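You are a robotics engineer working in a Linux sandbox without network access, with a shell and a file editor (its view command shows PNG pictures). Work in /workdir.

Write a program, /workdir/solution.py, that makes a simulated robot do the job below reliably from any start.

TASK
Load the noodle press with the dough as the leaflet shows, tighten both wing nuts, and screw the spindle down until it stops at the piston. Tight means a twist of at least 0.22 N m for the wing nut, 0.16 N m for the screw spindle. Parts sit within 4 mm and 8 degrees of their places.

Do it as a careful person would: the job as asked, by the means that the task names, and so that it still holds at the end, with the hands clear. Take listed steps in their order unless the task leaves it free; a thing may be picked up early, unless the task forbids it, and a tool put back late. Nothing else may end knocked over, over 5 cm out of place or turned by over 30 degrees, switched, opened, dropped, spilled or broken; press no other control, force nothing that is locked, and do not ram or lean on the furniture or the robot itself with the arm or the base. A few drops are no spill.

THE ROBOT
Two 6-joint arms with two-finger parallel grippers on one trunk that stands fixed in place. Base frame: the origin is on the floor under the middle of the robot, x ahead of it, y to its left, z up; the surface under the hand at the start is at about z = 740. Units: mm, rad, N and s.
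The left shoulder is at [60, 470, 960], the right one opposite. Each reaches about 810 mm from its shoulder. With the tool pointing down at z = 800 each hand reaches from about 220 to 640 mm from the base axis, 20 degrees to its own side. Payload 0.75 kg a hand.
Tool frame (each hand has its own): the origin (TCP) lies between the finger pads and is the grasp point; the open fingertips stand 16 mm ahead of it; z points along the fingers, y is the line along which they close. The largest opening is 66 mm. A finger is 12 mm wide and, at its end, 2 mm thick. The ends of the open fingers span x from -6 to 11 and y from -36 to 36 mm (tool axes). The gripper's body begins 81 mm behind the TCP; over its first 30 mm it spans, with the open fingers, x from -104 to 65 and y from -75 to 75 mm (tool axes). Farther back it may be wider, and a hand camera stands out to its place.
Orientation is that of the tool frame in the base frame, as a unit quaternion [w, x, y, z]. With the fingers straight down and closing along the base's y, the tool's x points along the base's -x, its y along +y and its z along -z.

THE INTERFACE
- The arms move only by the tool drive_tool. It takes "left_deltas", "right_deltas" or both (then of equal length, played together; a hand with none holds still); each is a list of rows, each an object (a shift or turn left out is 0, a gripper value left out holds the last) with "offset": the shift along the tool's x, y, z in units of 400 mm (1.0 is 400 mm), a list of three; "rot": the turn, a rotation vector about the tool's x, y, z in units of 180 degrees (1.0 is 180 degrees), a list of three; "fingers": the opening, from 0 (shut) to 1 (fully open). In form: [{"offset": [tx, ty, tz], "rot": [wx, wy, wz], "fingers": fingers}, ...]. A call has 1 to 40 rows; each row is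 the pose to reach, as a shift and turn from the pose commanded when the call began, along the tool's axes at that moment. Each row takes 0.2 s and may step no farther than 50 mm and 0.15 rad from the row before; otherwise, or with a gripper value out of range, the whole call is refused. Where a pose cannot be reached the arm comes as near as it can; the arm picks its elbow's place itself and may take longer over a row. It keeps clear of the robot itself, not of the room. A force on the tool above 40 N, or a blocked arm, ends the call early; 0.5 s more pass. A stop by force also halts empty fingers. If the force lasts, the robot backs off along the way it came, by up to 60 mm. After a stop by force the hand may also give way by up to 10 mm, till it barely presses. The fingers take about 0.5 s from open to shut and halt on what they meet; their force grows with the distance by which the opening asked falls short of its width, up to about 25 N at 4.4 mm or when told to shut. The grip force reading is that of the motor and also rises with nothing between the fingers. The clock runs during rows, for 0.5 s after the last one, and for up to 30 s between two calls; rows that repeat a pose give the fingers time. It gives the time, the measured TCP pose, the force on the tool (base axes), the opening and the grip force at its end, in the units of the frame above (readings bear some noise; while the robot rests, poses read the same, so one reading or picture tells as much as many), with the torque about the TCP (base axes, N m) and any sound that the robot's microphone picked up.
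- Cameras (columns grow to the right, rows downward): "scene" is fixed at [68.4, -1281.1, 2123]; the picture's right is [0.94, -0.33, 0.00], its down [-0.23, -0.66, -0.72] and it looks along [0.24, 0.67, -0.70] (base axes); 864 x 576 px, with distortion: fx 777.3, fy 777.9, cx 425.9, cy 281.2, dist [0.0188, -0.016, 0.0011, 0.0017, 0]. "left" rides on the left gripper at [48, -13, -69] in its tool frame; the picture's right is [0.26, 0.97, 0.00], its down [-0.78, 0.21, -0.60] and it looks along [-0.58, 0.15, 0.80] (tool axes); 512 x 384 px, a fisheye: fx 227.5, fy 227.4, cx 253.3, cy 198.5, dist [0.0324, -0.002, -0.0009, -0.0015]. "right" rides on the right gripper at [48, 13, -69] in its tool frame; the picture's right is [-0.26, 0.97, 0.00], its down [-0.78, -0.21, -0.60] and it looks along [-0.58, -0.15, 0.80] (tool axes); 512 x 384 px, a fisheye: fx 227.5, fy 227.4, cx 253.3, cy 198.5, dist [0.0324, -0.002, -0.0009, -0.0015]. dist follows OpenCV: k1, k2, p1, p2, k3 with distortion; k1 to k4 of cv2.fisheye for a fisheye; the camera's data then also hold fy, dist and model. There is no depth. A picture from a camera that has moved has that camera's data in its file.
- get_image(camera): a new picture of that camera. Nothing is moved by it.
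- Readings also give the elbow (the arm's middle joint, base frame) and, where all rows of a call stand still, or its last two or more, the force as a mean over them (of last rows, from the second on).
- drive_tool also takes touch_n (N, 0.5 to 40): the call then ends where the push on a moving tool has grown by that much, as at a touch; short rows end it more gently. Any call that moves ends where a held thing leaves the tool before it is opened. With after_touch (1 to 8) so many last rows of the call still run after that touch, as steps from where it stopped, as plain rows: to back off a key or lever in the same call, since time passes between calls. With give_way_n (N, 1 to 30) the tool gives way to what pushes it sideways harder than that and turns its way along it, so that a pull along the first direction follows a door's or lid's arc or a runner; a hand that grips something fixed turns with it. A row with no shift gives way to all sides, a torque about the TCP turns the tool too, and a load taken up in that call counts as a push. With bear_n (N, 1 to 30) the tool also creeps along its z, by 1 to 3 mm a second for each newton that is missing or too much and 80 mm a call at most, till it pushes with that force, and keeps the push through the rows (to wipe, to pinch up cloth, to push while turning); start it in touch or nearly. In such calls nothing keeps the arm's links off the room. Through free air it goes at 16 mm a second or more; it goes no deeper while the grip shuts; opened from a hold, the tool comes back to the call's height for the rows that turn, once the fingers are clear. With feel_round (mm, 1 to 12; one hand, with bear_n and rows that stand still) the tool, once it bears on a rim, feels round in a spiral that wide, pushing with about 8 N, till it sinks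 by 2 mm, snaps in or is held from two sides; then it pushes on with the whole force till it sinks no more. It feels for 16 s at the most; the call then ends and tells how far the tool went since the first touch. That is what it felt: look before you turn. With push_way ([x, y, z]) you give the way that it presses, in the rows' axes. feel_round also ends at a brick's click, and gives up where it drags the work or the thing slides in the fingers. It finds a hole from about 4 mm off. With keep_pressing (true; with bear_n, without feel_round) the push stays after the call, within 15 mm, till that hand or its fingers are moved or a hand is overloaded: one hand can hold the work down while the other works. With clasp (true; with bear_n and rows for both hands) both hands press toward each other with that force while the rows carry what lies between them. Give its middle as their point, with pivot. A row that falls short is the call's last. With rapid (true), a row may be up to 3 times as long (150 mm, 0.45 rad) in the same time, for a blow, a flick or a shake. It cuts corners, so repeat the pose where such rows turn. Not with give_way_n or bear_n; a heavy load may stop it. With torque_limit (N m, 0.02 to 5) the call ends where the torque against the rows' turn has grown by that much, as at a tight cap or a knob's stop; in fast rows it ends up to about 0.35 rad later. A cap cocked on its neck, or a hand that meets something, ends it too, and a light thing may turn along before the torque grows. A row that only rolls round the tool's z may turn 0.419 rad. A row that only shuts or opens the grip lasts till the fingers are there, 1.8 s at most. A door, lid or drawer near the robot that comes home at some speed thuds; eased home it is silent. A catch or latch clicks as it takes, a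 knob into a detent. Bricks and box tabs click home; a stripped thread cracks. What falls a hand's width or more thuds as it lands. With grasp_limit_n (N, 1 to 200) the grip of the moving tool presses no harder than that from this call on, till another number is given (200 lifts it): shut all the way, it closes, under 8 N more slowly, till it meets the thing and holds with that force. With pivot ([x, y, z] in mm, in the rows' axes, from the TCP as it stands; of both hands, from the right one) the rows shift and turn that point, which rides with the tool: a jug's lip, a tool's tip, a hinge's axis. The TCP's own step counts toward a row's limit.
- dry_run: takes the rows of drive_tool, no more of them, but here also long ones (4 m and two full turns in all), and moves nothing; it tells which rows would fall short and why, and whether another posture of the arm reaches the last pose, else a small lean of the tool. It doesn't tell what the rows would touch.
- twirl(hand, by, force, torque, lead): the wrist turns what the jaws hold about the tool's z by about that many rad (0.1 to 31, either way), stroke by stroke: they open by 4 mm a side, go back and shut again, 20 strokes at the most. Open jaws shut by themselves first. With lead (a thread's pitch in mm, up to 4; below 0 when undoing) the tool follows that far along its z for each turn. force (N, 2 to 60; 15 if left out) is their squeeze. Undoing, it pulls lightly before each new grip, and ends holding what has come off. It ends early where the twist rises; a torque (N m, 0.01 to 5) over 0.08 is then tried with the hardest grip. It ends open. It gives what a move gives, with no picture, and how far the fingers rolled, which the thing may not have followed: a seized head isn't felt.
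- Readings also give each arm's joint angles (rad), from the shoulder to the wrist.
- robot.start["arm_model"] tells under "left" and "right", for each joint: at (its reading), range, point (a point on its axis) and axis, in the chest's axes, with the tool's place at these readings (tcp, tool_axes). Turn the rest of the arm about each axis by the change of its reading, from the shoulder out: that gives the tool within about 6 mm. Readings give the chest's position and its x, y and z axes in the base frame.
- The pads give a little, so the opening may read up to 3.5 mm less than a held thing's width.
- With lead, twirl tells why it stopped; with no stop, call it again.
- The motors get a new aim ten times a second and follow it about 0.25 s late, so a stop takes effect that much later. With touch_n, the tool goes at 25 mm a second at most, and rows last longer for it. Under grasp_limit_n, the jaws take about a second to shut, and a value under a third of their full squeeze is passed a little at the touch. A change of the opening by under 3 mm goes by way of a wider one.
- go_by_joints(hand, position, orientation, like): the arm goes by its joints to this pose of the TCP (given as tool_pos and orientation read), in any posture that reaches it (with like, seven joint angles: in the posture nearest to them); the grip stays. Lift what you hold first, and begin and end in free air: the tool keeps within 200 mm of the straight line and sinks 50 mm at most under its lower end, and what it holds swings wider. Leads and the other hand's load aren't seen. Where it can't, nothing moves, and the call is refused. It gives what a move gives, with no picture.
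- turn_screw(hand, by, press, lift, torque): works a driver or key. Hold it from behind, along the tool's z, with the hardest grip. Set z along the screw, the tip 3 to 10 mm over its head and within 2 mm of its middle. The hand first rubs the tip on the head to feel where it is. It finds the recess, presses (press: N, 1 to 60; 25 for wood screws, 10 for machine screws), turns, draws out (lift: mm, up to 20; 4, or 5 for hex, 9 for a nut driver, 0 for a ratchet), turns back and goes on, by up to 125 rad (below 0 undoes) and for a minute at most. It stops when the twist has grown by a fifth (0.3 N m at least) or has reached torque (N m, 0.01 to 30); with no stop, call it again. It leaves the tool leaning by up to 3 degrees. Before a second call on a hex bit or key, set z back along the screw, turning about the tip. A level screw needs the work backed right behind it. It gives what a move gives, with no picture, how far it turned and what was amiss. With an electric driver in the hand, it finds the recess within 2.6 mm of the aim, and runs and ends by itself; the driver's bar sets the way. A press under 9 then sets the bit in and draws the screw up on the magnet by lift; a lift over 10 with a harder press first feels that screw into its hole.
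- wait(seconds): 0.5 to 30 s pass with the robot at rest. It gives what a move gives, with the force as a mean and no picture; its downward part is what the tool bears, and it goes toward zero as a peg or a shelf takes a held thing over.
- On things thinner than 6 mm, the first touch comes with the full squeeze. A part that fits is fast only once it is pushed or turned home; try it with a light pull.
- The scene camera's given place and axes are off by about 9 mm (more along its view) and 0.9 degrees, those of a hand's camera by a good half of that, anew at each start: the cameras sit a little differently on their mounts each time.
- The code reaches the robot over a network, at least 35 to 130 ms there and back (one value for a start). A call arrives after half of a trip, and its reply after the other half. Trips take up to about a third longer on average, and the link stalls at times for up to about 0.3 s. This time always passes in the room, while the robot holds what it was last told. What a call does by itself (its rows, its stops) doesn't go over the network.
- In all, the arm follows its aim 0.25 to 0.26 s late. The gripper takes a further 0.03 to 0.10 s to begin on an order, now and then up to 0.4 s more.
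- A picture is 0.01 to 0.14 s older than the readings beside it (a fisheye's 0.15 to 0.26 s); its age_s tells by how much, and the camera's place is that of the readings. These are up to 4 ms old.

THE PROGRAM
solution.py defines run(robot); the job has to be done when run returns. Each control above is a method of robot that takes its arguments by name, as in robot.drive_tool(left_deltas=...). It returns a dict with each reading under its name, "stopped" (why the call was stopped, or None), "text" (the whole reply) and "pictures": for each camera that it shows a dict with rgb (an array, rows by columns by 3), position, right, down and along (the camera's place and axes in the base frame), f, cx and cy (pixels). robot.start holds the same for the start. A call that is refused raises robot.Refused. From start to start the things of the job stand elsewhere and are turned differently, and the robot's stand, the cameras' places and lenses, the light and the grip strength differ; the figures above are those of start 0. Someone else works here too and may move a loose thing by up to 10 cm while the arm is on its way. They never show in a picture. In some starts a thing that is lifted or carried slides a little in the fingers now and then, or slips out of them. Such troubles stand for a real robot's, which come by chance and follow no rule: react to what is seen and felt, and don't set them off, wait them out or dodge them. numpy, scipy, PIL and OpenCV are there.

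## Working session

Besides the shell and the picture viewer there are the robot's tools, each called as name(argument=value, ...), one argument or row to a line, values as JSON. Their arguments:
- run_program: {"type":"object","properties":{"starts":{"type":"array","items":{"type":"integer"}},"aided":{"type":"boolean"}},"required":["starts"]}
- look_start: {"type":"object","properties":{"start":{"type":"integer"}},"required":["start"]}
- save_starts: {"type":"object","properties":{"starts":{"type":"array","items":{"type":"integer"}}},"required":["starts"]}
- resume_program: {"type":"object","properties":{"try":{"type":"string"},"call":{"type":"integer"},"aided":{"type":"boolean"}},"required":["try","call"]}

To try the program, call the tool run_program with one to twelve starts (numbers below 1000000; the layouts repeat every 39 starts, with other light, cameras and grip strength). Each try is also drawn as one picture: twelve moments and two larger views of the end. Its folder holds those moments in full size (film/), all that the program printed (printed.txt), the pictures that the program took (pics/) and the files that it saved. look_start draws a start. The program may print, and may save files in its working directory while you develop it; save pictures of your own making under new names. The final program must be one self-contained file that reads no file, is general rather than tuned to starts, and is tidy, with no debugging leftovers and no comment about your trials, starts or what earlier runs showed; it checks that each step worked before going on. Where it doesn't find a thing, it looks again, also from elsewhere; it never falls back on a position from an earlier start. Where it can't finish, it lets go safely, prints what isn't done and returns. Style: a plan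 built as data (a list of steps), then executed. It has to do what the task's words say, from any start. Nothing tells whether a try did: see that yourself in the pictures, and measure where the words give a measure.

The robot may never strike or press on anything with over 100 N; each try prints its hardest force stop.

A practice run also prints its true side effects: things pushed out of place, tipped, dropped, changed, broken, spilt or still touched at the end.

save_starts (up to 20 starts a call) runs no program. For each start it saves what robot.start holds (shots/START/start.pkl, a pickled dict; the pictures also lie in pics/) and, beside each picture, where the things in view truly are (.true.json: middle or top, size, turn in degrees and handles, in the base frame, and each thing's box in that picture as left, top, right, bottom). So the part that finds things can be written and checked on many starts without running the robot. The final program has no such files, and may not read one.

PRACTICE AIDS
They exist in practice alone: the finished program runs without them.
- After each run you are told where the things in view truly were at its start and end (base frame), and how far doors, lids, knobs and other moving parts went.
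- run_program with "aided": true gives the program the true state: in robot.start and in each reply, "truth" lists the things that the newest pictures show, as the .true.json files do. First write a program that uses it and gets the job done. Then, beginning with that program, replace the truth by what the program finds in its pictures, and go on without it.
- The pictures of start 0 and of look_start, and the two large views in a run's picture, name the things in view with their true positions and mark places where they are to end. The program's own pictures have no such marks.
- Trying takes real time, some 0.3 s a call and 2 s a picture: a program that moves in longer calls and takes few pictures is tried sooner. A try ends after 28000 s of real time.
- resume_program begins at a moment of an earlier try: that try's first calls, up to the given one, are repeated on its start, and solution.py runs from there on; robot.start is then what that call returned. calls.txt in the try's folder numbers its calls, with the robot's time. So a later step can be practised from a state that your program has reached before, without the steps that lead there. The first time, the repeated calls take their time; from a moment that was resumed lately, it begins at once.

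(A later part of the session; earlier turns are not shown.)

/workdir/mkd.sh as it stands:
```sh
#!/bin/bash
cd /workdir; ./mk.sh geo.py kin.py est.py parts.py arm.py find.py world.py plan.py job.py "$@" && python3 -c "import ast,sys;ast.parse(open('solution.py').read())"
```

```bash
cd /workdir && cat plan.py parts.py
```

```text
from geo import *
from kin import *
from parts import *
from arm import *


# ---------------------------------------------------------------- room to move

PLATE = box(IRON, (-500, -640, 0), (197, 640, 862))
TENT = Hull(DOUGH, [(x, y, z) for y in (-212, 212) for x, z in ((-98, 0), (75, 268), (100, 0))])
AMPLE, RISE = 12.0, 35.0


@functools.lru_cache(None)
def hand_shape(hand, width):
    """The gripper with its camera and the wrist behind it: the faces of each convex piece, and points on their edges."""
    y = -13 * SIDE[hand]
    solids = [solid for solid in fingers_shape(width) if isinstance(solid, Hull)][::2]
    solids += [box(FINGER, (-27, k * (width / 2 + 7), -80), (28, k * (width / 2 + 27), -41)) for k in (-1, 1)]
    solids += [box(FINGER, low, high) for low, high in (
        ((-25, -75, -105), (25, 75, -76)), ((25, y - 15, -98), (66, y + 15, -72)),
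        ((-38, -38, -235), (38, 38, -85)), ((-113, -25, -145), (-35, 25, -97)))]
    firsts = np.cumsum([0] + [len(solid.faces) for solid in solids[:-1]])
    return np.vstack([solid.faces for solid in solids]), firsts, skin(solids, 40.0)


def comfort(hand, pose, far=597.0):
    """How easily an arm holds a pose: zero at best, and very low where it can't."""
    q, span = np.abs(joints_for(hand, pose)), stretch(hand, pose)
    if not (215 < span < far and q[3] < 2.72 and 0.25 < q[4] < 2.1 and q[5] < 2.72):
        return -999.0
    return -0.7 * q[3] - 0.2 * q[5] - max(0.0, span - 560) / 15


class Room:
    """All that a hand has to keep clear of."""

    def __init__(self, things, *skip):
        self.points = np.vstack([-1e3 * Z] + [carry(pose, SKINS[kind_of(name)]) for name, pose in things.items()
                                              if name not in skip + ('leaflet',)])
        self.tree = cKDTree(self.points)
        self.walls = [PLATE.faces] + ([TENT.faces @ inverse(things['leaflet'])] if 'leaflet' in things else [])

    def off_walls(self, points):
        return min((points @ faces[:, :3].T + faces[:, 3]).max(axis=1).min() for faces in self.walls)

    def round(self, points, far=30.0):
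        """How near some points come to anything but the table."""
        return min(self.tree.query(points, distance_upper_bound=far)[0].min(), self.off_walls(points), far)

    def round_hand(self, hand, pose, width):
        """How near the gripper and the forearm come to anything; the fingertips may come close to the table."""
        faces, firsts, edges = hand_shape(hand, round(width))
        points = carry(inverse(pose), self.points)
        points = points[(points[:, 2] < 40) & (np.abs(points[:, 1]) < 100) & (np.abs(points[:, 0] + 25) < 115)]
        depths = np.maximum.reduceat(points @ faces[:, :3].T + faces[:, 3], firsts, axis=1)
        elbow, wrist = chain(hand, joints_for(hand, pose))[1][2:4]
        outer = carry(pose, edges)
        return min(depths.min(initial=25.0), self.off_walls(outer), self.round(np.linspace(wrist, elbow, 8), 70.0) - 42,
                   (outer[:, 2] - TABLE + 10 * (edges[:, 2] > 0)).min())

    def merit(self, hand, poses, width):
        """How good some poses are to pass through, by the least room and the least comfort among them."""
        ease = min(comfort(hand, pose, 601) for pose in poses)
        return ease if ease < -99 else ease / 2 + min([AMPLE] + [self.round_hand(hand, pose, width) for pose in poses])


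def eased(poses, shift=38.0, spin=0.125):
    """Where along a list of poses, from 0 to 1, the rows lie that start and end gently."""
    steps = np.array([gap(b, a) for a, b in zip(poses, poses[1:])])
    cost = np.maximum(np.linalg.norm(steps[:, :3], axis=1) / shift, np.linalg.norm(steps[:, 3:], axis=1) / spin)
    run = np.r_[0, np.cumsum(cost + 1e-6)]
    count = np.arange(1, math.ceil(run[-1]) + 4)
    speed = np.minimum(np.minimum(count, count[::-1]), 3)
    return np.interp(np.cumsum(speed) / speed.sum() * run[-1], run, np.linspace(0, 1, len(poses)))


ARCHES = sorted(itertools.product((0, 50, 110, 190, 300), (0, 110, 240), (0, 130)), key=sum)


def arch(hand, start, end, height, back, inward):
    """Rows along a curve in the joints' space that bulges up, back along the tool, and in toward the shoulder."""
    top = max(start[2, 3], end[2, 3]) + height
    handles = [nudge(pose, shift_of(min(top - pose[2, 3], 2.5 * height) * Z - back * pose[:3, 2]
                                    - inward * unit((pose[:3, 3] - shoulder(hand)) * [1, 1, 0]))) for pose in (start, end)]
    knots = np.array([joints_for(hand, pose) for pose in (start, *handles, end)])

    def along(times):
        return [chain(hand, np.array([(1 - t) ** 3, 3 * t * (1 - t) ** 2, 3 * t * t * (1 - t), t ** 3]) @ knots)[0] for t in times]

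    return along(eased(along(np.linspace(0, 1, 25))))


def plan_route(room, hand, start, end, width, load=None):
    """Rows along a low arch that leaves room for the hand and for the points of its load, slower where it is tight."""
    def room_at(pose):
        q, points = np.abs(joints_for(hand, pose)), None if load is None else carry(pose, load)
        free = np.inf if load is None else min(room.round(points), points[:, 2].min() - TABLE)
        return min(free, room.round_hand(hand, pose, width)) - 99 * (q[4] < 0.12 or max(q[3], q[5]) > 2.9)

    ends, best = [(pose, min(room_at(pose), 8.0)) for pose in (start, end)], (-np.inf, None, None, None)
    for bulge in ARCHES:
        if -sum(bulge) / 70 < best[0]:
            break
        poses = arch(hand, start, end, *bulge)
        frees = [room_at(pose) for pose in poses]
        needs = [min(22.0, *(free - 1 + 0.12 * np.linalg.norm(gap(pose, other)[:3]) for other, free in ends)) for pose in poses]
        spare = min(np.subtract(frees, needs))
        best = max(best, (min(spare, 0) - sum(bulge) / 70, spare, poses, frees), key=lambda entry: entry[0])
    _, spare, poses, frees = best
    if spare < -12:
        raise Trouble('no clear way for the %s hand' % hand)
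    return [row for a, b, free in zip([start] + poses, poses, frees) for row in between(a, b, rows_needed(a, b, max(2 * free - 10, 10), 1))]


def viewpoints(room, hand, place, distance=160.0):
    """Poses from which a hand's camera sees a place, each from another side."""
    toward, poses = bearing(hand, place), []
    for swing, aside in ((0, 0), (1.3, -0.7), (-1.3, 0.7)):
        for lean, back in itertools.product(np.arange(0.2, 1.0, 0.1), (distance, distance + 60, distance + 120)):
            pose = pointing(place, toward + swing, lean, toward + aside) @ frame(-Z * back)
            if comfort(hand, pose) > -99 and room.round_hand(hand, pose, OPEN) > 22:
                poses.append(pose)
                break
    return poses


# ---------------------------------------------------------------- how each part is held, and where it goes

Grip = namedtuple('Grip', 'tips ahead width opening release force ways')
GRIPS = {
    'disc': Grip(-3, 11.5, 53, 66, 63, 200, 24),
    'barrel': Grip(50, 8, 53.6, 66, 62, 200, 24),
    'dough': Grip(29, 8, 44, 62, 53, 15, 24),
    'piston': Grip(27, 8, 17.8, 42, 28, 200, 24),
    'bar': Grip(2, 11, 25, 46, 38, 200, 2),
    'nut': Grip(3, 10, 17.7, 40, 34, 200, 2),
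    'spindle': Grip(68, 6, 18, 44, 34, 200, 2),
}

Seat = namedtuple('Seat', 'on y entry release rest play yaws')
ANY_YAW = np.radians(np.arange(-180, 180, 10))
SEATS = {
    'disc': Seat('stand', 0, RING_TOP, RING_TOP + 4.5, LEDGE, 1.2, ANY_YAW),
    'barrel': Seat('stand', 0, RING_TOP, 85.5, 87, 0.9, ANY_YAW),
    'dough': Seat('barrel', 0, 157, 138, 87, 2.5, ANY_YAW),
    'piston': Seat('barrel', 0, 157, 134, 132, 0.9, ANY_YAW),
    'bar': Seat('stand', 0, STUD_TOP, SHOULDER - 0.5, SHOULDER, 0.9, np.radians([-90, 90])),
    'nut 1': Seat('stand', STUD_SPACING, STUD_TOP, 201, 202, 0.8, np.radians([-120, -90, -60])),
    'nut 2': Seat('stand', -STUD_SPACING, STUD_TOP, 201, 202, 0.8, np.radians([60, 90, 120])),
    'spindle': Seat('bar', 0, 201, 187, 188, 1.0, ANY_YAW),
}
Carry = namedtuple('Carry', 'merit hand spin grasp yaw')


def pinch(tips, ahead, lean, side=0.0, pad=4.0):
    """The tool's pose on a thing's axis: fingertips at that height, closing along y, leant about y and then about x."""
    axes = turn(X * side) @ pointing((0, 0, 0), 0, lean)[:3, :3]
    lowest = min((axes @ [x, 0, 15.3])[2] for x in (-1, 9))
    return frame(Z * (tips - lowest + 14 * abs(side)) - axes @ [pad, 0, ahead] * [1, 1, 0], axes)


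def off_table(pose):
    """The tool's pose, raised as far as its fingertips need to clear the table."""
    return lifted(pose, max(0.0, TABLE + 1 - carry(pose, [(-1, 0, 15.3), (9, 0, 15.3)])[:, 2].min()))


def seat_pose(things, name, height, yaw):
    """A part's pose at that height over its seat."""
    stand, seat = things['stand'], SEATS[name]
    x, y, _ = carry(inverse(stand), things[seat.on][:3, 3])
    return stand @ upright(x, y + seat.y, height, yaw)


def plan_put(room, things, name, hand, hold):
    """The best turn of a held part on its seat, after its merit."""
    seat = SEATS[name]
    heights = seat.release + 6, seat.release + RISE, seat.entry + 25
    return max((room.merit(hand, [seat_pose(things, name, height, yaw) @ inverse(hold) for height in heights],
                           GRIPS[kind_of(name)].release), yaw) for yaw in seat.yaws)


def plan_carry(things, name, least=-6.0, hands=tuple(SIDE), to_seat=True):
    """The hand and the grasp that leave the most room where a part is taken and where it goes, with the least lean."""
    grip, room, best = GRIPS[kind_of(name)], Room(things, name), Carry(least, None, None, None, None)
    leans = [(abs(lean) / 12 + 1.5 * (lean > 10) + abs(side) / 2.5, math.radians(lean), math.radians(side))
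             for lean in range(-63, 64, 7) for side in ((0, -6, 6, -12, 12) if grip.ways == 2 else (0,))]
    for (cost, lean, side), hand in itertools.product(sorted(leans), hands):
        if AMPLE - cost < best.merit + 0.5:
            break
        grasp = pinch(grip.tips, grip.ahead, lean, side)
        takes = {spin: off_table(things[name] @ upright(0, 0, 0, spin) @ grasp)
                 for spin in np.arange(grip.ways) * 2 * math.pi / grip.ways}
        merits = {spin: room.merit(hand, [pose, lifted(pose, RISE)], grip.opening) for spin, pose in takes.items()}
        if max(merits.values()) - cost > best.merit:
            merit, yaw = plan_put(room, things, name, hand, inverse(grasp)) if to_seat else (AMPLE, 0.0)
            roll = joints_for(hand, seat_pose(things, name, SEATS[name].entry, yaw) @ grasp)[5]
            spin = max(takes, key=lambda spin: merits[spin] - 0.5 * abs(joints_for(hand, takes[spin])[5] - roll))
            best = max(best, Carry(min(merit, merits[spin]) - cost, hand, spin, grasp, yaw), key=lambda plan: plan.merit)
    return best


# ---------------------------------------------------------------- sliding the press

POST_OPENING, BACK_OFF = 38.0, 45.0


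def slide_path(corners, pace=12.0):
    """The stand's poses from corner to corner, a row for each."""
    return [pose for a, b in zip(corners, corners[1:]) for pose in between(a, b, rows_needed(a, b, pace, 0.05))]


def with_stand_at(things, riders, pose):
    moved = pose @ inverse(things['stand'])
    return {name: moved @ place if name == 'stand' or name in riders else place for name, place in things.items()}


def plan_post_grasp(things, riders, hand, corners):
    """The best grasp on a hand's post for the whole way, in the stand's frame, after its merit."""
    side, best = SIDE[hand], (-99.0, None)
    path = corners[:1] + slide_path(corners, 60.0)
    rooms = [Room(with_stand_at(things, riders, pose)) for pose in path]
    for height, lean, heading in itertools.product((135, 120), (-40, -55, -70, 40, 55, 70), range(35, 111, 15)):
        yaw = math.radians(-side * heading + 180 * (lean < 0))
        grasp = upright(0, side * STUD_SPACING, 0, yaw) @ pinch(height, 6, math.radians(lean))
        merit = np.inf
        for k, (room, pose) in enumerate(zip(rooms, path)):
            backs = (0, BACK_OFF) if k in (0, len(path) - 1) else (0,)
            merit = min(merit, room.merit(hand, [pose @ grasp @ frame(-Z * back) for back in backs], POST_OPENING))
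            if merit <= best[0]:
                break
        best = max(best, (merit, grasp), key=lambda entry: entry[0])
    return best


def ways_between(start, goal):
    """The stand's ways to a goal, as lists of corners: straight, or round one corner."""
    return ([start, goal], [start, upright(goal[0, 3], start[1, 3], TABLE, yaw_of(start)), goal],
            [start, upright(start[0, 3], goal[1, 3], TABLE, yaw_of(goal)), goal])


def swept(corners):
    """Points of the stand's lower part all along a way."""
    legs = SKINS['stand'][SKINS['stand'][:, 2] < 100][::3]
    return np.vstack([carry(pose, legs) for pose in slide_path(corners)[1:] + corners[-1:]])


def in_the_way(things, names, corners):
    """Those of the named things that the stand would come too near on its way."""
    points, first = swept(corners), carry(corners[0], SKINS['stand'])
    rooms = {name: Room({name: things[name]}) for name in names}
    return [name for name, room in rooms.items() if room.round(points) < min(14.0, room.round(first) - 1)]


def plan_holds(things, riders, corners):
    """Each hand's grasp for sliding the stand along a way, or None."""
    grasps = {hand: plan_post_grasp(things, riders, hand, corners) for hand in SIDE}
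    return {hand: grasp for hand, (_, grasp) in grasps.items()} if all(merit > 2 for merit, _ in grasps.values()) else None


def in_screwing_reach(stand, slack=0.0):
    """Whether the right hand, pointing straight down, reaches both studs and well over the spindle."""
    spots = carry(stand, [(0, STUD_SPACING, 245), (0, -STUD_SPACING, 245), (0, 0, 305)])
    return all(380 < stretch('right', pointing(spot, 0)) < 592 + slack for spot in spots)


def work_spots(start, edge):
    """Places for the stand where the right hand can screw, with all feet on the table; the nearest first."""
    steps = lattice((shift_of(X), 260, 27), (shift_of(Y), 300, 31), (spin_of(Z), 0.25, 3))
    spots = (nudge(start, step) for step in sorted(steps, key=lambda step: np.linalg.norm(step[:2]) + 60 * abs(step[5])))
    return (spot for spot in spots if in_screwing_reach(spot) and carry(spot, SKINS['stand'])[:, 0].min() > edge + 18)


SMALL_PARTS = ('bar', 'nut 1', 'nut 2')


def plan_work_spot(things, riders, edge):
    """The way to a place where the rest can be fitted, and the small parts that have to be set aside for it."""
    others, best = [name for name in things if name != 'stand' and name not in riders], (np.inf, None, None)
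    for count, spot in enumerate(itertools.islice(work_spots(things['stand'], edge), 40)):
        if count > best[0]:
            break
        layout = with_stand_at(things, riders, spot)
        ways = [(in_the_way(things, others, corners), corners) for corners in ways_between(things['stand'], spot)]
        ways = [(blockers, corners) for blockers, corners in ways if set(blockers) <= set(SMALL_PARTS)]
        if not ways:
            continue
        blockers, corners = min(ways, key=lambda way: len(way[0]))
        if count + 20 * len(blockers) >= best[0]:
            continue
        for name in SMALL_PARTS:
            if name not in blockers and plan_carry(layout, name, 4.0).hand is None:
                blockers.append(name)
            layout[name] = seat_pose(layout, name, SEATS[name].rest, math.pi / 2)
        cost = count + 20 * len(blockers) + 4 * max(0.0, 6 - plan_carry(layout, 'spindle').merit)
        if cost < best[0] and plan_holds({name: things[name] for name in things if name not in blockers}, riders, corners):
            best = (cost, corners, blockers)
    return best[1:]


def plan_aside(things, name, hand, hold, edge, keep_off=None):
    """A free place on the table to set a held thing down, as near as can be to the hand's easiest reach."""
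    room, home = Room(things, name), np.array([370.0, 400.0 * SIDE[hand], TABLE])
    taken = cKDTree(np.vstack([room.points] + ([] if keep_off is None else [keep_off])) * [1, 1, 0])
    steps = lattice((shift_of(X), 210, 15), (shift_of(Y), 210, 15), (spin_of(Z), 2.62, 6))
    for step in sorted(steps, key=lambda step: np.linalg.norm(step[:2])):
        place = nudge(frame(home), step)
        points, tool = carry(place, SKINS[kind_of(name)]), place @ inverse(hold)
        if (points[:, 0].min() > max(edge + 40, 270) and np.abs(points[:, 1]).max() < 540 and room.off_walls(points) > 50
                and taken.query(points * [1, 1, 0])[0].min() > 45 and room.merit(hand, [tool, lifted(tool, RISE)], OPEN) > 7):
            return place
    return None
from geo import *
from kin import *


# ---------------------------------------------------------------- shapes, each with its origin under its middle

STUD_SPACING, LEDGE, RING_TOP, SHOULDER, STUD_TOP = 58.0, 83.0, 97.1, 181.0, 208.0


def stand_shape():
    solids = [Tube(IRON, (0, 0, LEDGE), (0, 0, RING_TOP), 39.56, 27.77, rims=(1,), count=(60, 3)),
              Tube(IRON, (0, 0, 77.7), (0, 0, LEDGE), 39.56, 21.5, count=(60, 2))]
    for k in (-1, 1):
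        y = k * STUD_SPACING
        solids += [Tube(POST, (0, y, 94.6), (0, y, SHOULDER), 6.95, rims=(1,), count=(16, 16)),
                   Tube(STEEL, (0, y, SHOULDER), (0, y, STUD_TOP), 3.6, rims=(1,), count=(12, 8)),
                   box(IRON, (-10.5, k * 36, 82.2), (10.5, k * 67.3, 94.6), (4, 6, 2))]
    for k in range(3):
        out = turn(Z * k * 2 * math.pi / 3) @ X
        knee = out * 59.9 + Z * 74.7
        solids += [Ball(IRON, out * 96.7 + Z * 6.8, 14.5), Ball(IRON, knee, 7.1, 0),
                   Tube(IRON, out * 36 + Z * 84.3, knee, 7.1, rims=(), count=(8, 5)),
                   Tube(IRON, knee, out * 96.7 + Z * 13.9, 7.1, rims=(), count=(8, 18))]
    return solids


def bar_shape():
    solids = [Tube(BRASS, (0, 0, 0), (0, 0, 20), 12.35, 7.1, rims=(1,), count=(32, 2))]
    for k in (-1, 1):
        solids += [Tube(BRASS, (k * STUD_SPACING, 0, 0), (k * STUD_SPACING, 0, 14), 12.86, 4.84, count=(32, 2)),
                   box(BRASS, (k * 7.2, -12.86, 0), (k * 52, 12.86, 14), (14, 0, 0))]
    return solids


def nut_shape(top):
    solids = [Tube(top, (0, 0, 11.7), (0, 0, 11.9), 7.85, 4.35, rims=(1,), count=(28, 0)),
              Tube(STEEL, (0, 0, 1), (0, 0, 11.7), 7.85, 4.35, rims=(), count=(8, 0)),
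              Tube(STEEL, (0, 0, 0), (0, 0, 1), 9.9, 4.35, rims=(0,), count=(28, 0))]
    outline = ((8, 0), (20.15, 16.4), (16.15, 23.7), (12.25, 23.7), (11.35, 22), (7.6, 13.2))
    lines = [(face + k, face + k + 1, count) for face in (0, 6) for k, count in enumerate((4, 2, 0, 0, 5))]
    for k in (-1, 1):
        solids += [Hull(STEEL, [(k * x, y, z) for y in (-1.8, 1.8) for x, z in outline], lines),
                   box(top, (k * 12.25, -1.8, 23.7), (k * 16.15, 1.8, 24), (2, 2, 0))]
    return solids


def spindle_shape():
    return [Tube(STEEL, (0, 0, 0), (0, 0, 68), 6.0, rims=(0,), count=(16, 16)),
            Tube(STEEL, (0, 0, 68), (0, 0, 89.6), 9.2, rims=(1,), count=(30, 5)),
            *(Tube(WOOD, (k * 9, 0, 81), (k * 50, 0, 81), 6.4, rims=(1,), count=(16, 20)) for k in (-1, 1))]


def fingers_shape(width):
    solids = []
    for k in (-1, 1):
        corners = [(-0.9, -0.14, 15.3), (9.05, -0.14, 15.3), (-0.9, 1.36, 15.3), (9.05, 1.36, 15.3),
                   (-23.1, 6, -45), (21.55, 6, -45), (-23.1, 22, -45), (21.55, 27.4, -45)]
        inner = width / 2
        solids += [Hull(FINGER, [(x, k * (inner + y), z) for x, y, z in corners], [(0, 1, 8), (0, 4, 30), (3, 7, 30), (1, 3, 1)]),
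                   Tube(FINGER, (17.6, k * (inner + 7.1), -50.3), (17.6, k * (inner + 25.4), -50.3), 10.25, count=(40, 10)),
                   box(FINGER, (-22, k * (inner + 8), -85), (22, k * (inner + 24), -52))]
    return solids


SHAPES = {
    'stand': stand_shape(),
    'disc': [Tube(BRASS, (0, 0, 0), (0, 0, 4), 26.5, count=(60, 2))],
    'barrel': [Tube(BRASS, (0, 0, 0), (0, 0, 69.8), 26.8, 24.95, count=(60, 16))],
    'dough': [Tube(DOUGH, (0, 0, 0), (0, 0, 41), 22.1, count=(50, 12))],
    'piston': [Tube(BRASS, (0, 0, 0), (0, 0, 7), 24.1, count=(60, 2)),
               Tube(BRASS, (0, 0, 7), (0, 0, 42.9), 8.9, rims=(1,), count=(24, 10))],
    'bar': bar_shape(),
    'nut': nut_shape(SHINE),
    'spindle': spindle_shape(),
    'block': [box(WOOD, (-60.3, -35.3, 0), (60.3, 35.3, 22), (20, 12, 3))],
    'saucer': [Tube(SHINE, (0, 0, 0), (0, 0, 10), 51.5, rims=(1,), count=(60, 0))],
    'leaflet': [Hull(DOUGH, [(x, y, z) for y in (-210, 210) for x, z in ((-96.5, 0), (75, 265), (-94, 0))],
                     [(0, 3, 60), (0, 1, 30), (3, 4, 30)])],
}
IN_SHADE = {**SHAPES, 'nut': nut_shape(STEEL)}
MARKS = {**SHAPES, 'nut': nut_shape(SHINE)[:2] + nut_shape(SHINE)[3:],
         'leaflet': [box(SHINE, (-96.5, -210, 0), (-60, 210, 4)),
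                     *(box(DOUGH, (-96.5, k * 180, 0), (-70, k * 210, 4)) for k in (-1, 1))]}


def kind_of(name):
    return name.split()[0]


def skin(solids, pitch=5.0):
    """Points all over the surface of some solids."""
    points = []
    for solid in solids:
        if isinstance(solid, Tube):
            u, v = across(solid.axis)
            angles = np.linspace(0, 2 * math.pi, max(8, int(2 * math.pi * solid.radius / pitch)), endpoint=False)[:, None]
            ring = solid.radius * (np.cos(angles) * u + np.sin(angles) * v)
            points += [ring + centre for centre in np.linspace(solid.a, solid.b, int(solid.length / pitch) + 2)]
        elif isinstance(solid, Ball):
            points.append(solid.centre + solid.radius * unit(lattice(*[(shift_of(way), 1, 4) for way in (X, Y, Z)])[:, :3]))
        else:
            points += [np.linspace(a, b, int(np.linalg.norm(a - b) / pitch) + 2)
                       for a, b in itertools.combinations(solid.corners, 2)]
    points = np.vstack(points)
    return points[np.unique(np.round(points / (0.4 * pitch)), axis=0, return_index=True)[1]]


SKINS = {kind: skin(solids) for kind, solids in SHAPES.items()}
STANDING = frame(Z * TABLE)
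RESTS = {
    'stand': [(upright(0, 0, TABLE, k * 2 * math.pi / 3 - 1), 2 * math.pi / 3) for k in range(3)],
    'leaflet': [(upright(0, 0, TABLE, -0.6), 1.2)],
    'block': [(STANDING, math.pi)],
    'saucer': [(STANDING, 0)],
    'disc': [(frame(Z * (TABLE + 40)), 0)],
    'barrel': [(STANDING, 0)],
    'dough': [(STANDING, 0)],
    'piston': [(STANDING, 0)],
    'bar': [(STANDING, math.pi)],
    'nut': [(STANDING, math.pi)],
    'spindle': [(STANDING, math.pi)],
}
```

```bash
cd /workdir && echo '{"last":15}' > cfg.json && cat tmp/p.py && cat find.py est.py
```

```text
import sys; sys.path.insert(0,'/workdir')
from off import *
from plan import *
def layout(s):
    T=truths(f'x_start{s}'); T={k.replace('nut','nut '):v for k,v in T.items()}
    if 'leaflet' in T: T['leaflet']=T['leaflet']@upright(0,0,0,math.pi/2)
    if 'block' not in T:
        c=(T['disc'][:3,3]+T['spindle'][:3,3])/2; d=T['disc'][:3,3]-c; T['block']=upright(c[0],c[1],740,math.atan2(d[1],d[0]))
    return T
def desc(p):
    if p.hand is None: return 'NONE'
    z=p.grasp[:3,2]; return f"{p.hand[0]}{p.merit:.0f}/{math.degrees(math.atan2(z[0],-z[2])):.0f}"+(f"s{math.degrees(z[1]):.0f}" if abs(z[1])>.01 else '')
def load(T,n):
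    p=plan_carry(T,n); o=desc(p)
    if p.hand:
        take=off_table(T[n]@upright(0,0,0,p.spin)@p.grasp); park=pointing((330,SIDE[p.hand]*380,1050),0); g=GRIPS[kind_of(n)]
        put=seat_pose(T,n,SEATS[n].entry+25,p.yaw)@p.grasp
        try:
            r1=plan_route(Room(T),p.hand,park,lifted(take,RISE),g.opening)
            r2=plan_route(Room(T,n),p.hand,lifted(take,RISE),put,g.width,carry(inverse(p.grasp),SKINS[kind_of(n)]))
            o+=f'({len(r2)},{max(q[2,3] for q in r2)-put[2,3]:.0f})'
        except Trouble as e: o+='(NOROUTE)'
    T[n]=seat_pose(T,n,SEATS[n].rest,p.yaw or 0); return o
if __name__=='__main__':
  for s in map(int,sys.argv[1:]):
    T=layout(s); t=time.time(); o=[str(s)]; R_=['disc','barrel','dough','piston']; home=T['stand']
    for n in R_: o.append(load(T,n))
    t1=time.time(); rest=['bar','nut 1','nut 2','spindle']; edge=home[0,3]-234; c,bl=plan_work_spot(T,R_,edge); t2=time.time()
    if c:
        for n in bl:
            p=plan_carry(T,n); pl=plan_aside(T,n,'right',inverse(pinch(3,10,0)),edge,swept(c)); o.append(f"[{n} {desc(p)} {None if pl is None else pl[:2,3].round()}]"); T[n]=pl
        o.append(f"| {len(c)} {c[-1][0,3]-home[0,3]:.0f},{c[-1][1,3]-home[1,3]:.0f},{yaw_of(c[-1])*57.3:.0f} |"); T=with_stand_at(T,R_,c[-1])
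        for n in rest: o.append(load(T,n))
        T['nut 1'][2,3]-=7;T['nut 2'][2,3]-=7;T['spindle'][2,3]-=11
        o.append('' if plan_holds(T,R_+rest,c[::-1]) else 'NOHOME')
    else: o.append('NO SPOT')
    print(' '.join(o),f't {t1-t:.0f} {t2-t1:.0f} {time.time()-t2:.0f}',flush=True)
from geo import *
from kin import *
from est import *
from parts import *


# ---------------------------------------------------------------- finding things

CELL, LAYER = 4.0, 10.0
GRID_X, GRID_Y, GRID_Z = np.arange(160, 980, CELL), np.arange(-680, 680, CELL), TABLE + np.arange(5, 100, LAYER)
GRID = np.stack(np.meshgrid(GRID_X, GRID_Y, [0.0], indexing='ij'), axis=-1)[:, :, 0]


def find_mount(views, told):
    """Where a hand's camera truly sits in the tool's frame, from the fingers at several openings; and how well that fits."""
    grid, doubt = lattice((shift_of(X), 18, 25), (shift_of(Y), 18, 25), (shift_of(Z), 2.5, 3)), np.repeat([5, 0.005], 3)
    prior = np.diag(doubt ** -2)

    def refine(pose):
        for reach in (8, 6, 4, 3, 2, 2):
            fits = [fit(view.picture, fingers_shape(view.width), pose, np.diag(doubt), (), (reach,), told) for view in views]
            pull = sum((information + prior) @ gap(seen, told) for seen, _, information in fits)
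            pose = nudge(told, np.linalg.solve(prior + sum(information for _, _, information in fits), pull))
        return inverse(pose), np.mean([fit(view.picture, fingers_shape(view.width), pose, np.diag(doubt / 100), (), (2,))[1]
                                       for view in views])

    guesses = []
    for view in views:
        found = [search(view.picture, fingers_shape(view.width), nudge(told, shift_of(Z * depth)), grid)
                 for depth in np.linspace(-28, 28, 9)]
        guesses += [pose for pose, _ in sorted(found, key=lambda entry: -entry[1])[:3]]
    return max(map(refine, guesses), key=lambda entry: entry[1])


def unhidden(picture, scene):
    """Which pixels show neither a thing of the scene nor the lens's rim."""
    pixels = np.stack(np.meshgrid(np.arange(1.5, picture.width, 4), np.arange(1.5, picture.height, 4)), axis=-1)
    depth, _ = cast(scene, np.zeros(3), picture.rays(pixels.reshape(-1, 2)))
    clear = np.isinf(depth).reshape(pixels.shape[:2]) & picture.inside(pixels, 0)
    return cv2.resize(cv2.erode(clear.astype(np.uint8), np.ones((3, 3))), (picture.width, picture.height),
                      interpolation=cv2.INTER_NEAREST) > 0


def shown_at(picture, camera, clear, height):
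    """The cells of the grid that a picture shows at that height, and the rows and columns of their pixels."""
    cells = np.nonzero(np.linalg.norm(GRID[..., :2] - camera[:2, 3], axis=-1) < 480)
    pixels = picture.pixels(carry(inverse(camera), GRID[cells] + Z * height))
    cols, rows = np.rint(np.clip(pixels, 0, [picture.width - 1, picture.height - 1])).astype(int).T
    shown = picture.inside(pixels) & clear[rows, cols]
    return (cells[0][shown], cells[1][shown]), (rows[shown], cols[shown])


def likeness(picture, camera, clear):
    """For each stuff, how much each pixel looks like it rather than like the table."""
    cells, pixels = shown_at(picture, camera, clear, TABLE)
    shade = np.log(picture.colour + 8)
    middle = shade[pixels][(np.abs(GRID[cells][:, :2] - [480, 0]) < [170, 480]).all(axis=1)]
    ratio = shade - np.median(middle if len(middle) > 50 else shade[clear], axis=0)
    plain = (clear & (np.abs(ratio @ GREY) < 0.4) & (np.abs(ratio @ YELLOW) < 0.12)).astype(np.float32)
    ratio -= cv2.blur(ratio * plain[..., None], (71, 71)) / (cv2.blur(plain, (71, 71))[..., None] + 0.03)
    speck = np.abs((shade - np.log(cv2.medianBlur(picture.rgb, 25) + 8.0)) @ GREY)
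    dark, white, yellow, red, speck = (np.clip(value, 0, 1) for value in (
        ratio @ GREY / -0.45, ratio @ GREY / 0.3, (ratio @ YELLOW - 0.1) / 0.35,
        (ratio[..., 0] - ratio[..., 1] - 0.25) / 0.15, speck / 0.25))
    steel = speck * (1 - yellow)
    return {IRON: dark * (1 - yellow), POST: steel, STEEL: steel, SHINE: np.maximum(steel, white * (1 - yellow)),
            BRASS: np.maximum(yellow * (1 - red), 0.5 * white), DOUGH: white * (1 - yellow), WOOD: red}


def likely_poses(sights, kind, rest, period, allowed, most):
    """The likeliest poses of a thing that rests so and looks the same when turned by period.

    sights holds (picture, camera, unhidden pixels, likeness); each level slice of the thing is matched
    against what all pictures together show at that height.
    """
    slices = {}
    for solid in MARKS[kind]:
        points = carry(rest, skin([solid], 3.0))
        for height in GRID_Z:
            cut = points[np.abs(points[:, 2] - height) <= LAYER / 2]
            if len(cut) > 5:
                slices.setdefault((height, solid.stuff), []).append(cut)
    reach = max(np.linalg.norm(cut[:, :2], axis=1).max() for cuts in slices.values() for cut in cuts)
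    half, yaws = int(reach / CELL) + 8, np.arange(0, period + 1e-6, min(15 / reach, 0.5))
    scores = np.zeros((len(yaws),) + GRID.shape[:2], np.float32)
    for (height, stuff), cuts in slices.items():
        total, count = np.zeros(GRID.shape[:2], np.float32), np.full(GRID.shape[:2], 0.5, np.float32)
        for picture, camera, clear, like in sights:
            cells, pixels = shown_at(picture, camera, clear, height)
            total[cells] += like[stuff][pixels]
            count[cells] += 1
        for score, yaw in zip(scores, yaws):
            shape = np.zeros((2 * half + 1, 2 * half + 1), np.float32)
            for cut in cuts:
                corners = np.rint(cut @ about_z(yaw).T / CELL)[:, [1, 0]].astype(np.int32) + half
                cv2.fillConvexPoly(shape, cv2.convexHull(np.ascontiguousarray(corners)), 1)
            margin = cv2.dilate(shape, np.ones((9, 9))) - cv2.dilate(shape, np.ones((3, 3)))
            score += cv2.filter2D(total / count, -1, shape / shape.sum() - margin / margin.sum()) / len(slices)
    best, found, apart = np.where(allowed, scores.max(axis=0), -1), [], max(5, half // 5)
    for _ in range(most):
        i, j = np.unravel_index(best.argmax(), best.shape)
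        found.append((upright(GRID_X[i], GRID_Y[j], 0, yaws[scores[:, i, j].argmax()]) @ rest, best[i, j]))
        best[max(i - apart, 0):i + apart + 1, max(j - apart, 0):j + apart + 1] = -1
    return found


def table_edge(sights, behind):
    """The x of the table's front edge: the last strong, long, straight edge that lies before the given x."""
    steps = []
    for picture, camera, clear, _ in sights:
        cells, pixels = shown_at(picture, camera, clear, TABLE)
        laid = np.full(GRID.shape, np.nan)
        laid[cells] = np.log(picture.colour[pixels] + 8)
        steps.append(np.minimum(np.linalg.norm(laid[2:] - laid[:-2], axis=-1), 0.25)[:, np.abs(GRID_Y) < 450])
    steps = np.hstack(steps)
    profile = np.nansum(steps, axis=1) / (np.isfinite(steps).sum(axis=1) + 20)
    profile = (profile - np.roll(profile, -4))[GRID_X[1:-1] < behind]
    return GRID_X[1:-1][np.flatnonzero(profile >= 0.75 * profile.max())[-1]]
from geo import *
from kin import *


# ---------------------------------------------------------------- what is where

OFFSET_DOUBT = np.radians([1.5, 0.8, 0.8, 4.0, 1.5, 4.0])
MOUNT_DOUBT = np.array([0.6, 0.6, 1.0, 0.004, 0.004, 0.004])
VIEW_DOUBT = np.array([0.45, 0.45, 0.45, 0.003, 0.003, 0.003])


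class View:
    """A hand camera's picture with the arm's readings at that moment."""

    def __init__(self, hand, picture, joints, reading, width):
        self.hand, self.picture, self.joints, self.reading, self.width = hand, picture, joints, reading, width


class Estimate:
    """Least squares over all sightings for each arm's joint offsets and camera mount, and for the poses of things."""

    def __init__(self, mounts):
        self.anchors, self.sightings = [], []
        self.state, self.prior, self.covariance = np.zeros(0), np.zeros(0), np.zeros((0, 0))
        self.offset_slot = {hand: self.add(None, OFFSET_DOUBT) for hand in SIDE}
        self.mount_slot = {hand: self.add(mounts[hand], MOUNT_DOUBT) for hand in SIDE}

    def add(self, anchor, doubt, spare=None):
        """Take in six more unknowns and give their slot, which is the spare one if no sighting rests on that."""
        if spare is None or any(slot == spare for _, slot, _, _ in self.sightings):
            spare = len(self.anchors)
            self.anchors.append(None)
            self.state, self.prior = np.pad(self.state, (0, 6)), np.pad(self.prior, (0, 6))
            self.covariance = np.pad(self.covariance, (0, 6))
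        own = slice(6 * spare, 6 * spare + 6)
        self.anchors[spare], self.prior[own], self.covariance[own, own] = anchor, 1 / np.square(doubt), np.diag(np.square(doubt))
        return spare

    def pose(self, slot):
        return nudge(self.anchors[slot], self.state.reshape(-1, 6)[slot])

    def offsets(self, hand):
        return self.state.reshape(-1, 6)[self.offset_slot[hand]]

    def mount(self, hand):
        return self.pose(self.mount_slot[hand])

    def set_mount(self, hand, pose):
        self.anchors[self.mount_slot[hand]] = pose

    def tool(self, hand, joints, reading):
        """The true pose of a tool at these readings."""
        return chain(hand, joints + self.offsets(hand))[0] @ inverse(chain(hand, joints)[0]) @ reading

    def camera(self, view):
        return self.tool(view.hand, view.joints, view.reading) @ self.mount(view.hand)

    def linear(self, view, slot):
        """A thing's pose as a view should show it, its slopes to the unknowns, which those are, and the view's own noise."""
        tool = self.tool(view.hand, view.joints, view.reading)
        camera, pose = tool @ self.mount(view.hand), self.pose(slot)
        _, points, axes = chain(view.hand, view.joints + self.offsets(view.hand))

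        def shifts(ways):
            return np.hstack([ways, np.zeros((3, 3))])

        def spins(ways, about):
            return np.hstack([np.cross(ways, pose[:3, 3] - about), ways])

        own = tool[:3, :3].T
        back = block_diag(camera[:3, :3].T, camera[:3, :3].T)
        slope = back @ np.vstack([-spins(axes, points), -shifts(own), -spins(own, camera[:3, 3]), np.eye(6)]).T
        noise = back @ np.vstack([shifts(own), spins(own, tool[:3, 3])]).T * VIEW_DOUBT
        slots = np.array([self.offset_slot[view.hand], self.mount_slot[view.hand], slot])
        return inverse(camera) @ pose, slope, (6 * slots[:, None] + np.arange(6)).ravel(), noise @ noise.T

    def expect(self, view, slot):
        """A thing's pose as a view should show it, and the spread of that (as for fit)."""
        pose, slope, index, noise = self.linear(view, slot)
        return pose, np.linalg.cholesky(slope @ self.covariance[np.ix_(index, index)] @ slope.T + noise)

    def note(self, view, slot, seen, information):
        self.sightings.append((View(view.hand, None, view.joints, view.reading, view.width), slot, seen, information))
        self.solve()

    def solve(self):
        for _ in range(2):
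            normal, pull = np.diag(self.prior), -self.prior * self.state
            for view, slot, seen, information in self.sightings:
                pose, slope, index, noise = self.linear(view, slot)
                miss = gap(seen, pose)
                weight = information @ np.linalg.inv(np.eye(6) + noise @ information)
                if view is not self.sightings[-1][0]:
                    weight = weight / max(1.0, math.sqrt(abs(miss @ weight @ miss) / 12))
                normal[np.ix_(index, index)] += slope.T @ weight @ slope
                pull[index] += slope.T @ weight @ miss
            self.covariance = np.linalg.inv(normal)
            self.state = self.state + self.covariance @ pull
```

```bash
cd /workdir && ./mkd.sh debug.py && (nohup python3 tmp/p.py $(seq 0 38) > tmp/p_all.txt 2>&1 &) ; sleep 1
```

```text
(no output)
```

run_program(
  starts=[66,68,65,64,40,41,44,45],
  aided=true,
)

```text
start 66: the program ran to its end; ended at 185 s after 85 calls; force stops 0; side effects: none; picture: runs/035_start66/film.png
truly, at the start (base frame, mm): noodle disc middle [605.0, 245.0, 782.0], turned 61.0 degrees; press barrel middle [426.0, 99.0, 775.0], turned -38.0 degrees; rice dough roll middle [381.0, -83.0, 762.0], turned -74.0 degrees; piston middle [386.0, -173.0, 762.0], turned 121.0 degrees; bridge bar middle [552.0, -508.0, 750.0], turned 152.0 degrees; wing nut middle [372.0, -293.0, 752.0], turned 33.0 degrees; wing nut middle [452.0, -322.0, 752.0], turned 42.0 degrees; screw spindle middle [575.0, 193.0, 786.0], turned -29.0 degrees; press stand middle [544.0, -80.0, 844.0], turned -90.0 degrees; steel saucer middle [420.0, 240.0, 745.0], turned 90.0 degrees; parts block middle [590.0, 219.0, 760.0], turned -119.0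 degrees
truly, at the end (base frame, mm): noodle disc middle [514.0, -79.0, 834.0], turned 128.0 degrees; press barrel middle [426.0, 99.0, 775.0], turned -38.0 degrees; rice dough roll middle [381.0, -83.0, 762.0], turned -74.0 degrees; piston middle [386.0, -173.0, 762.0], turned 121.0 degrees; bridge bar middle [552.0, -508.0, 750.0], turned 152.0 degrees; wing nut middle [372.0, -293.0, 752.0], turned 33.0 degrees; wing nut middle [452.0, -322.0, 752.0], turned 42.0 degrees; screw spindle middle [575.0, 193.0, 786.0], turned -29.0 degrees; steel saucer middle [420.0, 240.0, 745.0], turned 90.0 degrees; parts block middle [590.0, 219.0, 760.0], turned -119.0 degrees; press stand middle [544.0, -79.0, 844.0], turned -90.0 degrees
  #62 trouble: the disc does not sit right
  #70 trouble: there is no room to take hold of the disc
  #84 trouble: there is no room to take hold of the disc
  #84 trouble: there is no room to take hold of the disc
FAILED lay the disc in the ring there is no room to take hold of the disc
0@0 1@4 2@33 end@85 t185 cpu34 pics34

start 68: the program ran to its end; ended at 1074 s after 563 calls; force stops 0; side effects: none; picture: runs/035_start68/film.png
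truly, at the start (base frame, mm): noodle disc middle [605.0, 294.0, 782.0], turned 75.0 degrees; press barrel middle [362.0, 58.0, 775.0], turned -92.0 degrees; rice dough roll middle [450.0, 17.0, 762.0], turned 35.0 degrees; piston middle [497.0, -212.0, 762.0], turned -148.0 degrees; bridge bar middle [657.0, -239.0, 750.0], turned -90.0 degrees; wing nut middle [527.0, -137.0, 752.0], turned -24.0 degrees; wing nut middle [478.0, -347.0, 752.0], turned -65.0 degrees; screw spindle middle [589.0, 236.0, 786.0], turned -15.0 degrees; press stand middle [594.0, 20.0, 844.0], turned -90.0 degrees; steel saucer middle [470.0, 340.0, 745.0], turned 90.0 degrees; parts block middle [597.0, 265.0, 760.0], turned -105.0 degrees
truly, at the end (base frame, mm): press barrel middle [570.0, 20.0, 862.0], turned 44.0 degrees; piston middle [570.0, 20.0, 894.0], turned -66.0 degrees; bridge bar middle [569.0, 19.0, 931.0], turned -89.0 degrees; wing nut middle [571.0, -38.0, 947.0], turned -139.0 degrees; wing nut middle [569.0, 78.0, 947.0], turned -159.0 degrees; screw spindle middle [569.0, 19.0, 963.0], turned -63.0 degrees; steel saucer middle [470.0, 340.0, 745.0], turned 90.0 degrees; parts block middle [597.0, 265.0, 760.0], turned -105.0 degrees
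  #42 trouble: stopped in row 5 (left hand): the held thing left the tool; the commanded pose is now the measured one
0@0 1@4 2@33 3@71 4@91 5@109 6@134 7@169 8@201 9@219 10@317 11@336 12@428 13@450 14@542 15@561 end@563 t1074 cpu62 pics106

start 65: the program ran to its end; ended at 1006 s after 540 calls; force stops 0; side effects: none; picture: runs/035_start65/film.png
truly, at the start (base frame, mm): noodle disc middle [526.0, 434.0, 782.0], turned 68.0 degrees; press barrel middle [338.0, 124.0, 775.0], turned -49.0 degrees; rice dough roll middle [651.0, 265.0, 762.0], turned 178.0 degrees; piston middle [287.0, -162.0, 762.0], turned -142.0 degrees; bridge bar middle [567.0, -193.0, 750.0], turned 99.0 degrees; wing nut middle [461.0, -72.0, 752.0], turned 71.0 degrees; wing nut middle [500.0, -311.0, 752.0], turned -108.0 degrees; screw spindle middle [504.0, 378.0, 786.0], turned -22.0 degrees; press stand middle [494.0, 120.0, 844.0], turned -90.0 degrees; parts block middle [515.0, 406.0, 760.0], turned -112.0 degrees; steel saucer middle [370.0, 440.0, 745.0], turned 90.0 degrees
truly, at the end (base frame, mm): press barrel middle [344.0, -191.0, 862.0], turned -119.0 degrees; piston middle [345.0, -190.0, 894.0], turned 143.0 degrees; bridge bar middle [343.0, -191.0, 931.0], turned 15.0 degrees; wing nut middle [287.0, -205.0, 947.0], turned -33.0 degrees; wing nut middle [400.0, -176.0, 947.0], turned 115.0 degrees; screw spindle middle [343.0, -191.0, 963.0], turned 62.0 degrees; press stand middle [349.0, -214.0, 844.0], turned -165.0 degrees; steel saucer middle [370.0, 440.0, 745.0], turned 90.0 degrees; parts block middle [513.0, 407.0, 760.0], turned -114.0 degrees
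  #374 trouble: the spindle is not to be made out in the fingers
  #490 trouble: the stand is not where it was
  #538 trouble: there is no room to take hold of the stand
  #538 trouble: there is no room to take hold of the stand
  #538 trouble: there is no room to take hold of the stand
  #538 trouble: there is no room to take hold of the stand
FAILED slide the press back to its place there is no room to take hold of the stand
0@0 1@4 2@33 3@50 4@68 5@85 6@103 7@136 8@155 9@177 10@259 11@278 12@362 13@400 14@538 end@540 t1006 cpu81 pics119

start 64: the program ran to its end; ended at 969 s after 528 calls; force stops 0; side effects: none; picture: runs/035_start64/film.png
truly, at the start (base frame, mm): noodle disc middle [543.0, 225.0, 782.0], turned 86.0 degrees; press barrel middle [691.0, 114.0, 775.0], turned -109.0 degrees; rice dough roll middle [654.0, 334.0, 762.0], turned 71.0 degrees; piston middle [482.0, -188.0, 762.0], turned 0.0 degrees; bridge bar middle [566.0, -222.0, 750.0], turned 94.0 degrees; wing nut middle [445.0, -290.0, 752.0], turned 38.0 degrees; wing nut middle [333.0, -355.0, 752.0], turned -95.0 degrees; screw spindle middle [539.0, 165.0, 786.0], turned -4.0 degrees; press stand middle [544.0, -30.0, 844.0], turned -90.0 degrees
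truly, at the end (base frame, mm): press barrel middle [519.0, -31.0, 862.0], turned -104.0 degrees; piston middle [520.0, -32.0, 894.0], turned 39.0 degrees; bridge bar middle [519.0, -32.0, 931.0], turned 93.0 degrees; wing nut middle [516.0, 27.0, 947.0], turned 151.0 degrees; wing nut middle [522.0, -89.0, 947.0], turned -135.0 degrees; screw spindle middle [519.0, -32.0, 963.0], turned 166.0 degrees; steel saucer middle [420.0, 290.0, 745.0], turned 90.0 degrees; parts block middle [542.0, 194.0, 760.0], turned -94.0 degrees
  #377 trouble: stopped in row 1 (left hand): the held thing left the tool; the commanded pose is now the measured one
0@0 1@4 2@33 3@54 4@73 5@95 6@114 7@132 8@151 9@168 10@264 11@283 12@364 13@408 14@506 15@526 end@528 t969 cpu66 pics103

start 40: the program ran to its end; ended at 922 s after 496 calls; force stops 0; side effects: none; picture: runs/035_start40/film.png
truly, at the start (base frame, mm): noodle disc middle [487.0, 247.0, 782.0], turned 130.0 degrees; press barrel middle [327.0, 129.0, 775.0], turned 129.0 degrees; rice dough roll middle [341.0, 29.0, 762.0], turned -78.0 degrees; piston middle [392.0, -277.0, 762.0], turned -158.0 degrees; bridge bar middle [508.0, -220.0, 750.0], turned 95.0 degrees; wing nut middle [389.0, -364.0, 752.0], turned -179.0 degrees; wing nut middle [539.0, -337.0, 752.0], turned 48.0 degrees; screw spindle middle [525.0, 201.0, 786.0], turned 40.0 degrees; press stand middle [494.0, 20.0, 844.0], turned -90.0 degrees; parts block middle [506.0, 224.0, 760.0], turned -50.0 degrees; steel saucer middle [370.0, 340.0, 745.0], turned 90.0 degrees
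truly, at the end (base frame, mm): press barrel middle [470.0, 21.0, 862.0], turned 136.0 degrees; piston middle [470.0, 20.0, 894.0], turned -172.0 degrees; bridge bar middle [469.0, 21.0, 931.0], turned 91.0 degrees; wing nut middle [468.0, 79.0, 947.0], turned -78.0 degrees; wing nut middle [471.0, -37.0, 947.0], turned 40.0 degrees; screw spindle middle [469.0, 21.0, 963.0], turned -37.0 degrees; steel saucer middle [370.0, 340.0, 745.0], turned 90.0 degrees; parts block middle [504.0, 226.0, 760.0], turned -50.0 degrees
0@0 1@4 2@33 3@49 4@68 5@88 6@107 7@126 8@145 9@170 10@248 11@267 12@357 13@380 14@474 15@494 end@496 t922 cpu59 pics98

start 41: the program ran to its end; ended at 1018 s after 543 calls; force stops 0; side effects: none; picture: runs/035_start41/film.png
truly, at the start (base frame, mm): noodle disc middle [570.0, 303.0, 782.0], turned 62.0 degrees; press barrel middle [413.0, 220.0, 775.0], turned -110.0 degrees; rice dough roll middle [399.0, 147.0, 762.0], turned -94.0 degrees; piston middle [406.0, -92.0, 762.0], turned 101.0 degrees; bridge bar middle [503.0, -269.0, 750.0], turned -60.0 degrees; wing nut middle [337.0, -368.0, 752.0], turned -71.0 degrees; wing nut middle [418.0, -337.0, 752.0], turned 36.0 degrees; screw spindle middle [542.0, 250.0, 786.0], turned -28.0 degrees; press stand middle [544.0, 20.0, 844.0], turned -90.0 degrees; steel saucer middle [420.0, 340.0, 745.0], turned 90.0 degrees; parts block middle [556.0, 277.0, 760.0], turned -118.0 degrees
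truly, at the end (base frame, mm): press barrel middle [519.0, 18.0, 862.0], turned -121.0 degrees; piston middle [519.0, 18.0, 894.0], turned 122.0 degrees; bridge bar middle [518.0, 19.0, 931.0], turned -89.0 degrees; wing nut middle [518.0, 78.0, 947.0], turned -141.0 degrees; wing nut middle [520.0, -38.0, 947.0], turned 39.0 degrees; screw spindle middle [518.0, 19.0, 963.0], turned -39.0 degrees; steel saucer middle [420.0, 340.0, 745.0], turned 90.0 degrees; parts block middle [556.0, 276.0, 760.0], turned -118.0 degrees
0@0 1@4 2@33 3@54 4@73 5@91 6@110 7@127 8@147 9@180 10@278 11@297 12@387 13@410 14@507 15@541 end@543 t1018 cpu63 pics101

start 44: the program ran to its end; ended at 928 s after 503 calls; force stops 0; side effects: none; picture: runs/035_start44/film.png
truly, at the start (base frame, mm): noodle disc middle [493.0, 342.0, 782.0], turned 113.0 degrees; press barrel middle [341.0, 63.0, 775.0], turned -8.0 degrees; rice dough roll middle [545.0, 449.0, 762.0], turned 86.0 degrees; piston middle [311.0, -89.0, 762.0], turned -38.0 degrees; bridge bar middle [595.0, -193.0, 750.0], turned 163.0 degrees; wing nut middle [435.0, -256.0, 752.0], turned 56.0 degrees; wing nut middle [351.0, -340.0, 752.0], turned -25.0 degrees; screw spindle middle [516.0, 287.0, 786.0], turned 23.0 degrees; press stand middle [494.0, 20.0, 844.0], turned -90.0 degrees; steel saucer middle [370.0, 340.0, 745.0], turned 90.0 degrees; parts block middle [504.0, 315.0, 760.0], turned -67.0 degrees
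truly, at the end (base frame, mm): press barrel middle [475.0, 19.0, 862.0], turned -2.0 degrees; piston middle [476.0, 19.0, 894.0], turned -31.0 degrees; bridge bar middle [474.0, 20.0, 931.0], turned -88.0 degrees; wing nut middle [473.0, 77.0, 947.0], turned 12.0 degrees; wing nut middle [476.0, -39.0, 947.0], turned 42.0 degrees; screw spindle middle [474.0, 20.0, 963.0], turned 101.0 degrees; steel saucer middle [370.0, 340.0, 745.0], turned 90.0 degrees; parts block middle [505.0, 315.0, 760.0], turned -67.0 degrees
0@0 1@4 2@33 3@52 4@71 5@88 6@106 7@125 8@144 9@164 10@249 11@268 12@359 13@380 14@482 15@501 end@503 t928 cpu55 pics96

start 45: the program ran to its end; ended at 950 s after 503 calls; force stops 0; side effects: none; picture: runs/035_start45/film.png
truly, at the start (base frame, mm): noodle disc middle [576.0, 330.0, 782.0], turned 102.0 degrees; press barrel middle [316.0, 149.0, 775.0], turned 85.0 degrees; rice dough roll middle [414.0, 474.0, 762.0], turned 160.0 degrees; piston middle [411.0, -186.0, 762.0], turned -58.0 degrees; bridge bar middle [303.0, -178.0, 750.0], turned 91.0 degrees; wing nut middle [465.0, -265.0, 752.0], turned -166.0 degrees; wing nut middle [328.0, -446.0, 752.0], turned 155.0 degrees; screw spindle middle [589.0, 271.0, 786.0], turned 12.0 degrees; press stand middle [494.0, 20.0, 844.0], turned -90.0 degrees; steel saucer middle [370.0, 340.0, 745.0], turned 90.0 degrees; leaflet middle [661.0, -362.0, 873.0], turned -85.0 degrees
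truly, at the end (base frame, mm): press barrel middle [472.0, 19.0, 862.0], turned 92.0 degrees; piston middle [472.0, 18.0, 894.0], turned 19.0 degrees; bridge bar middle [472.0, 20.0, 931.0], turned 91.0 degrees; wing nut middle [470.0, 77.0, 947.0], turned 84.0 degrees; wing nut middle [473.0, -39.0, 947.0], turned -138.0 degrees; screw spindle middle [472.0, 20.0, 963.0], turned -66.0 degrees; steel saucer middle [370.0, 340.0, 745.0], turned 90.0 degrees; parts block middle [582.0, 301.0, 760.0], turned -79.0 degrees; leaflet middle [661.0, -362.0, 873.0], turned -85.0 degrees
0@0 1@4 2@33 3@54 4@73 5@91 6@111 7@129 8@148 9@169 10@253 11@272 12@370 13@390 14@482 15@501 end@503 t950 cpu58 pics97
```

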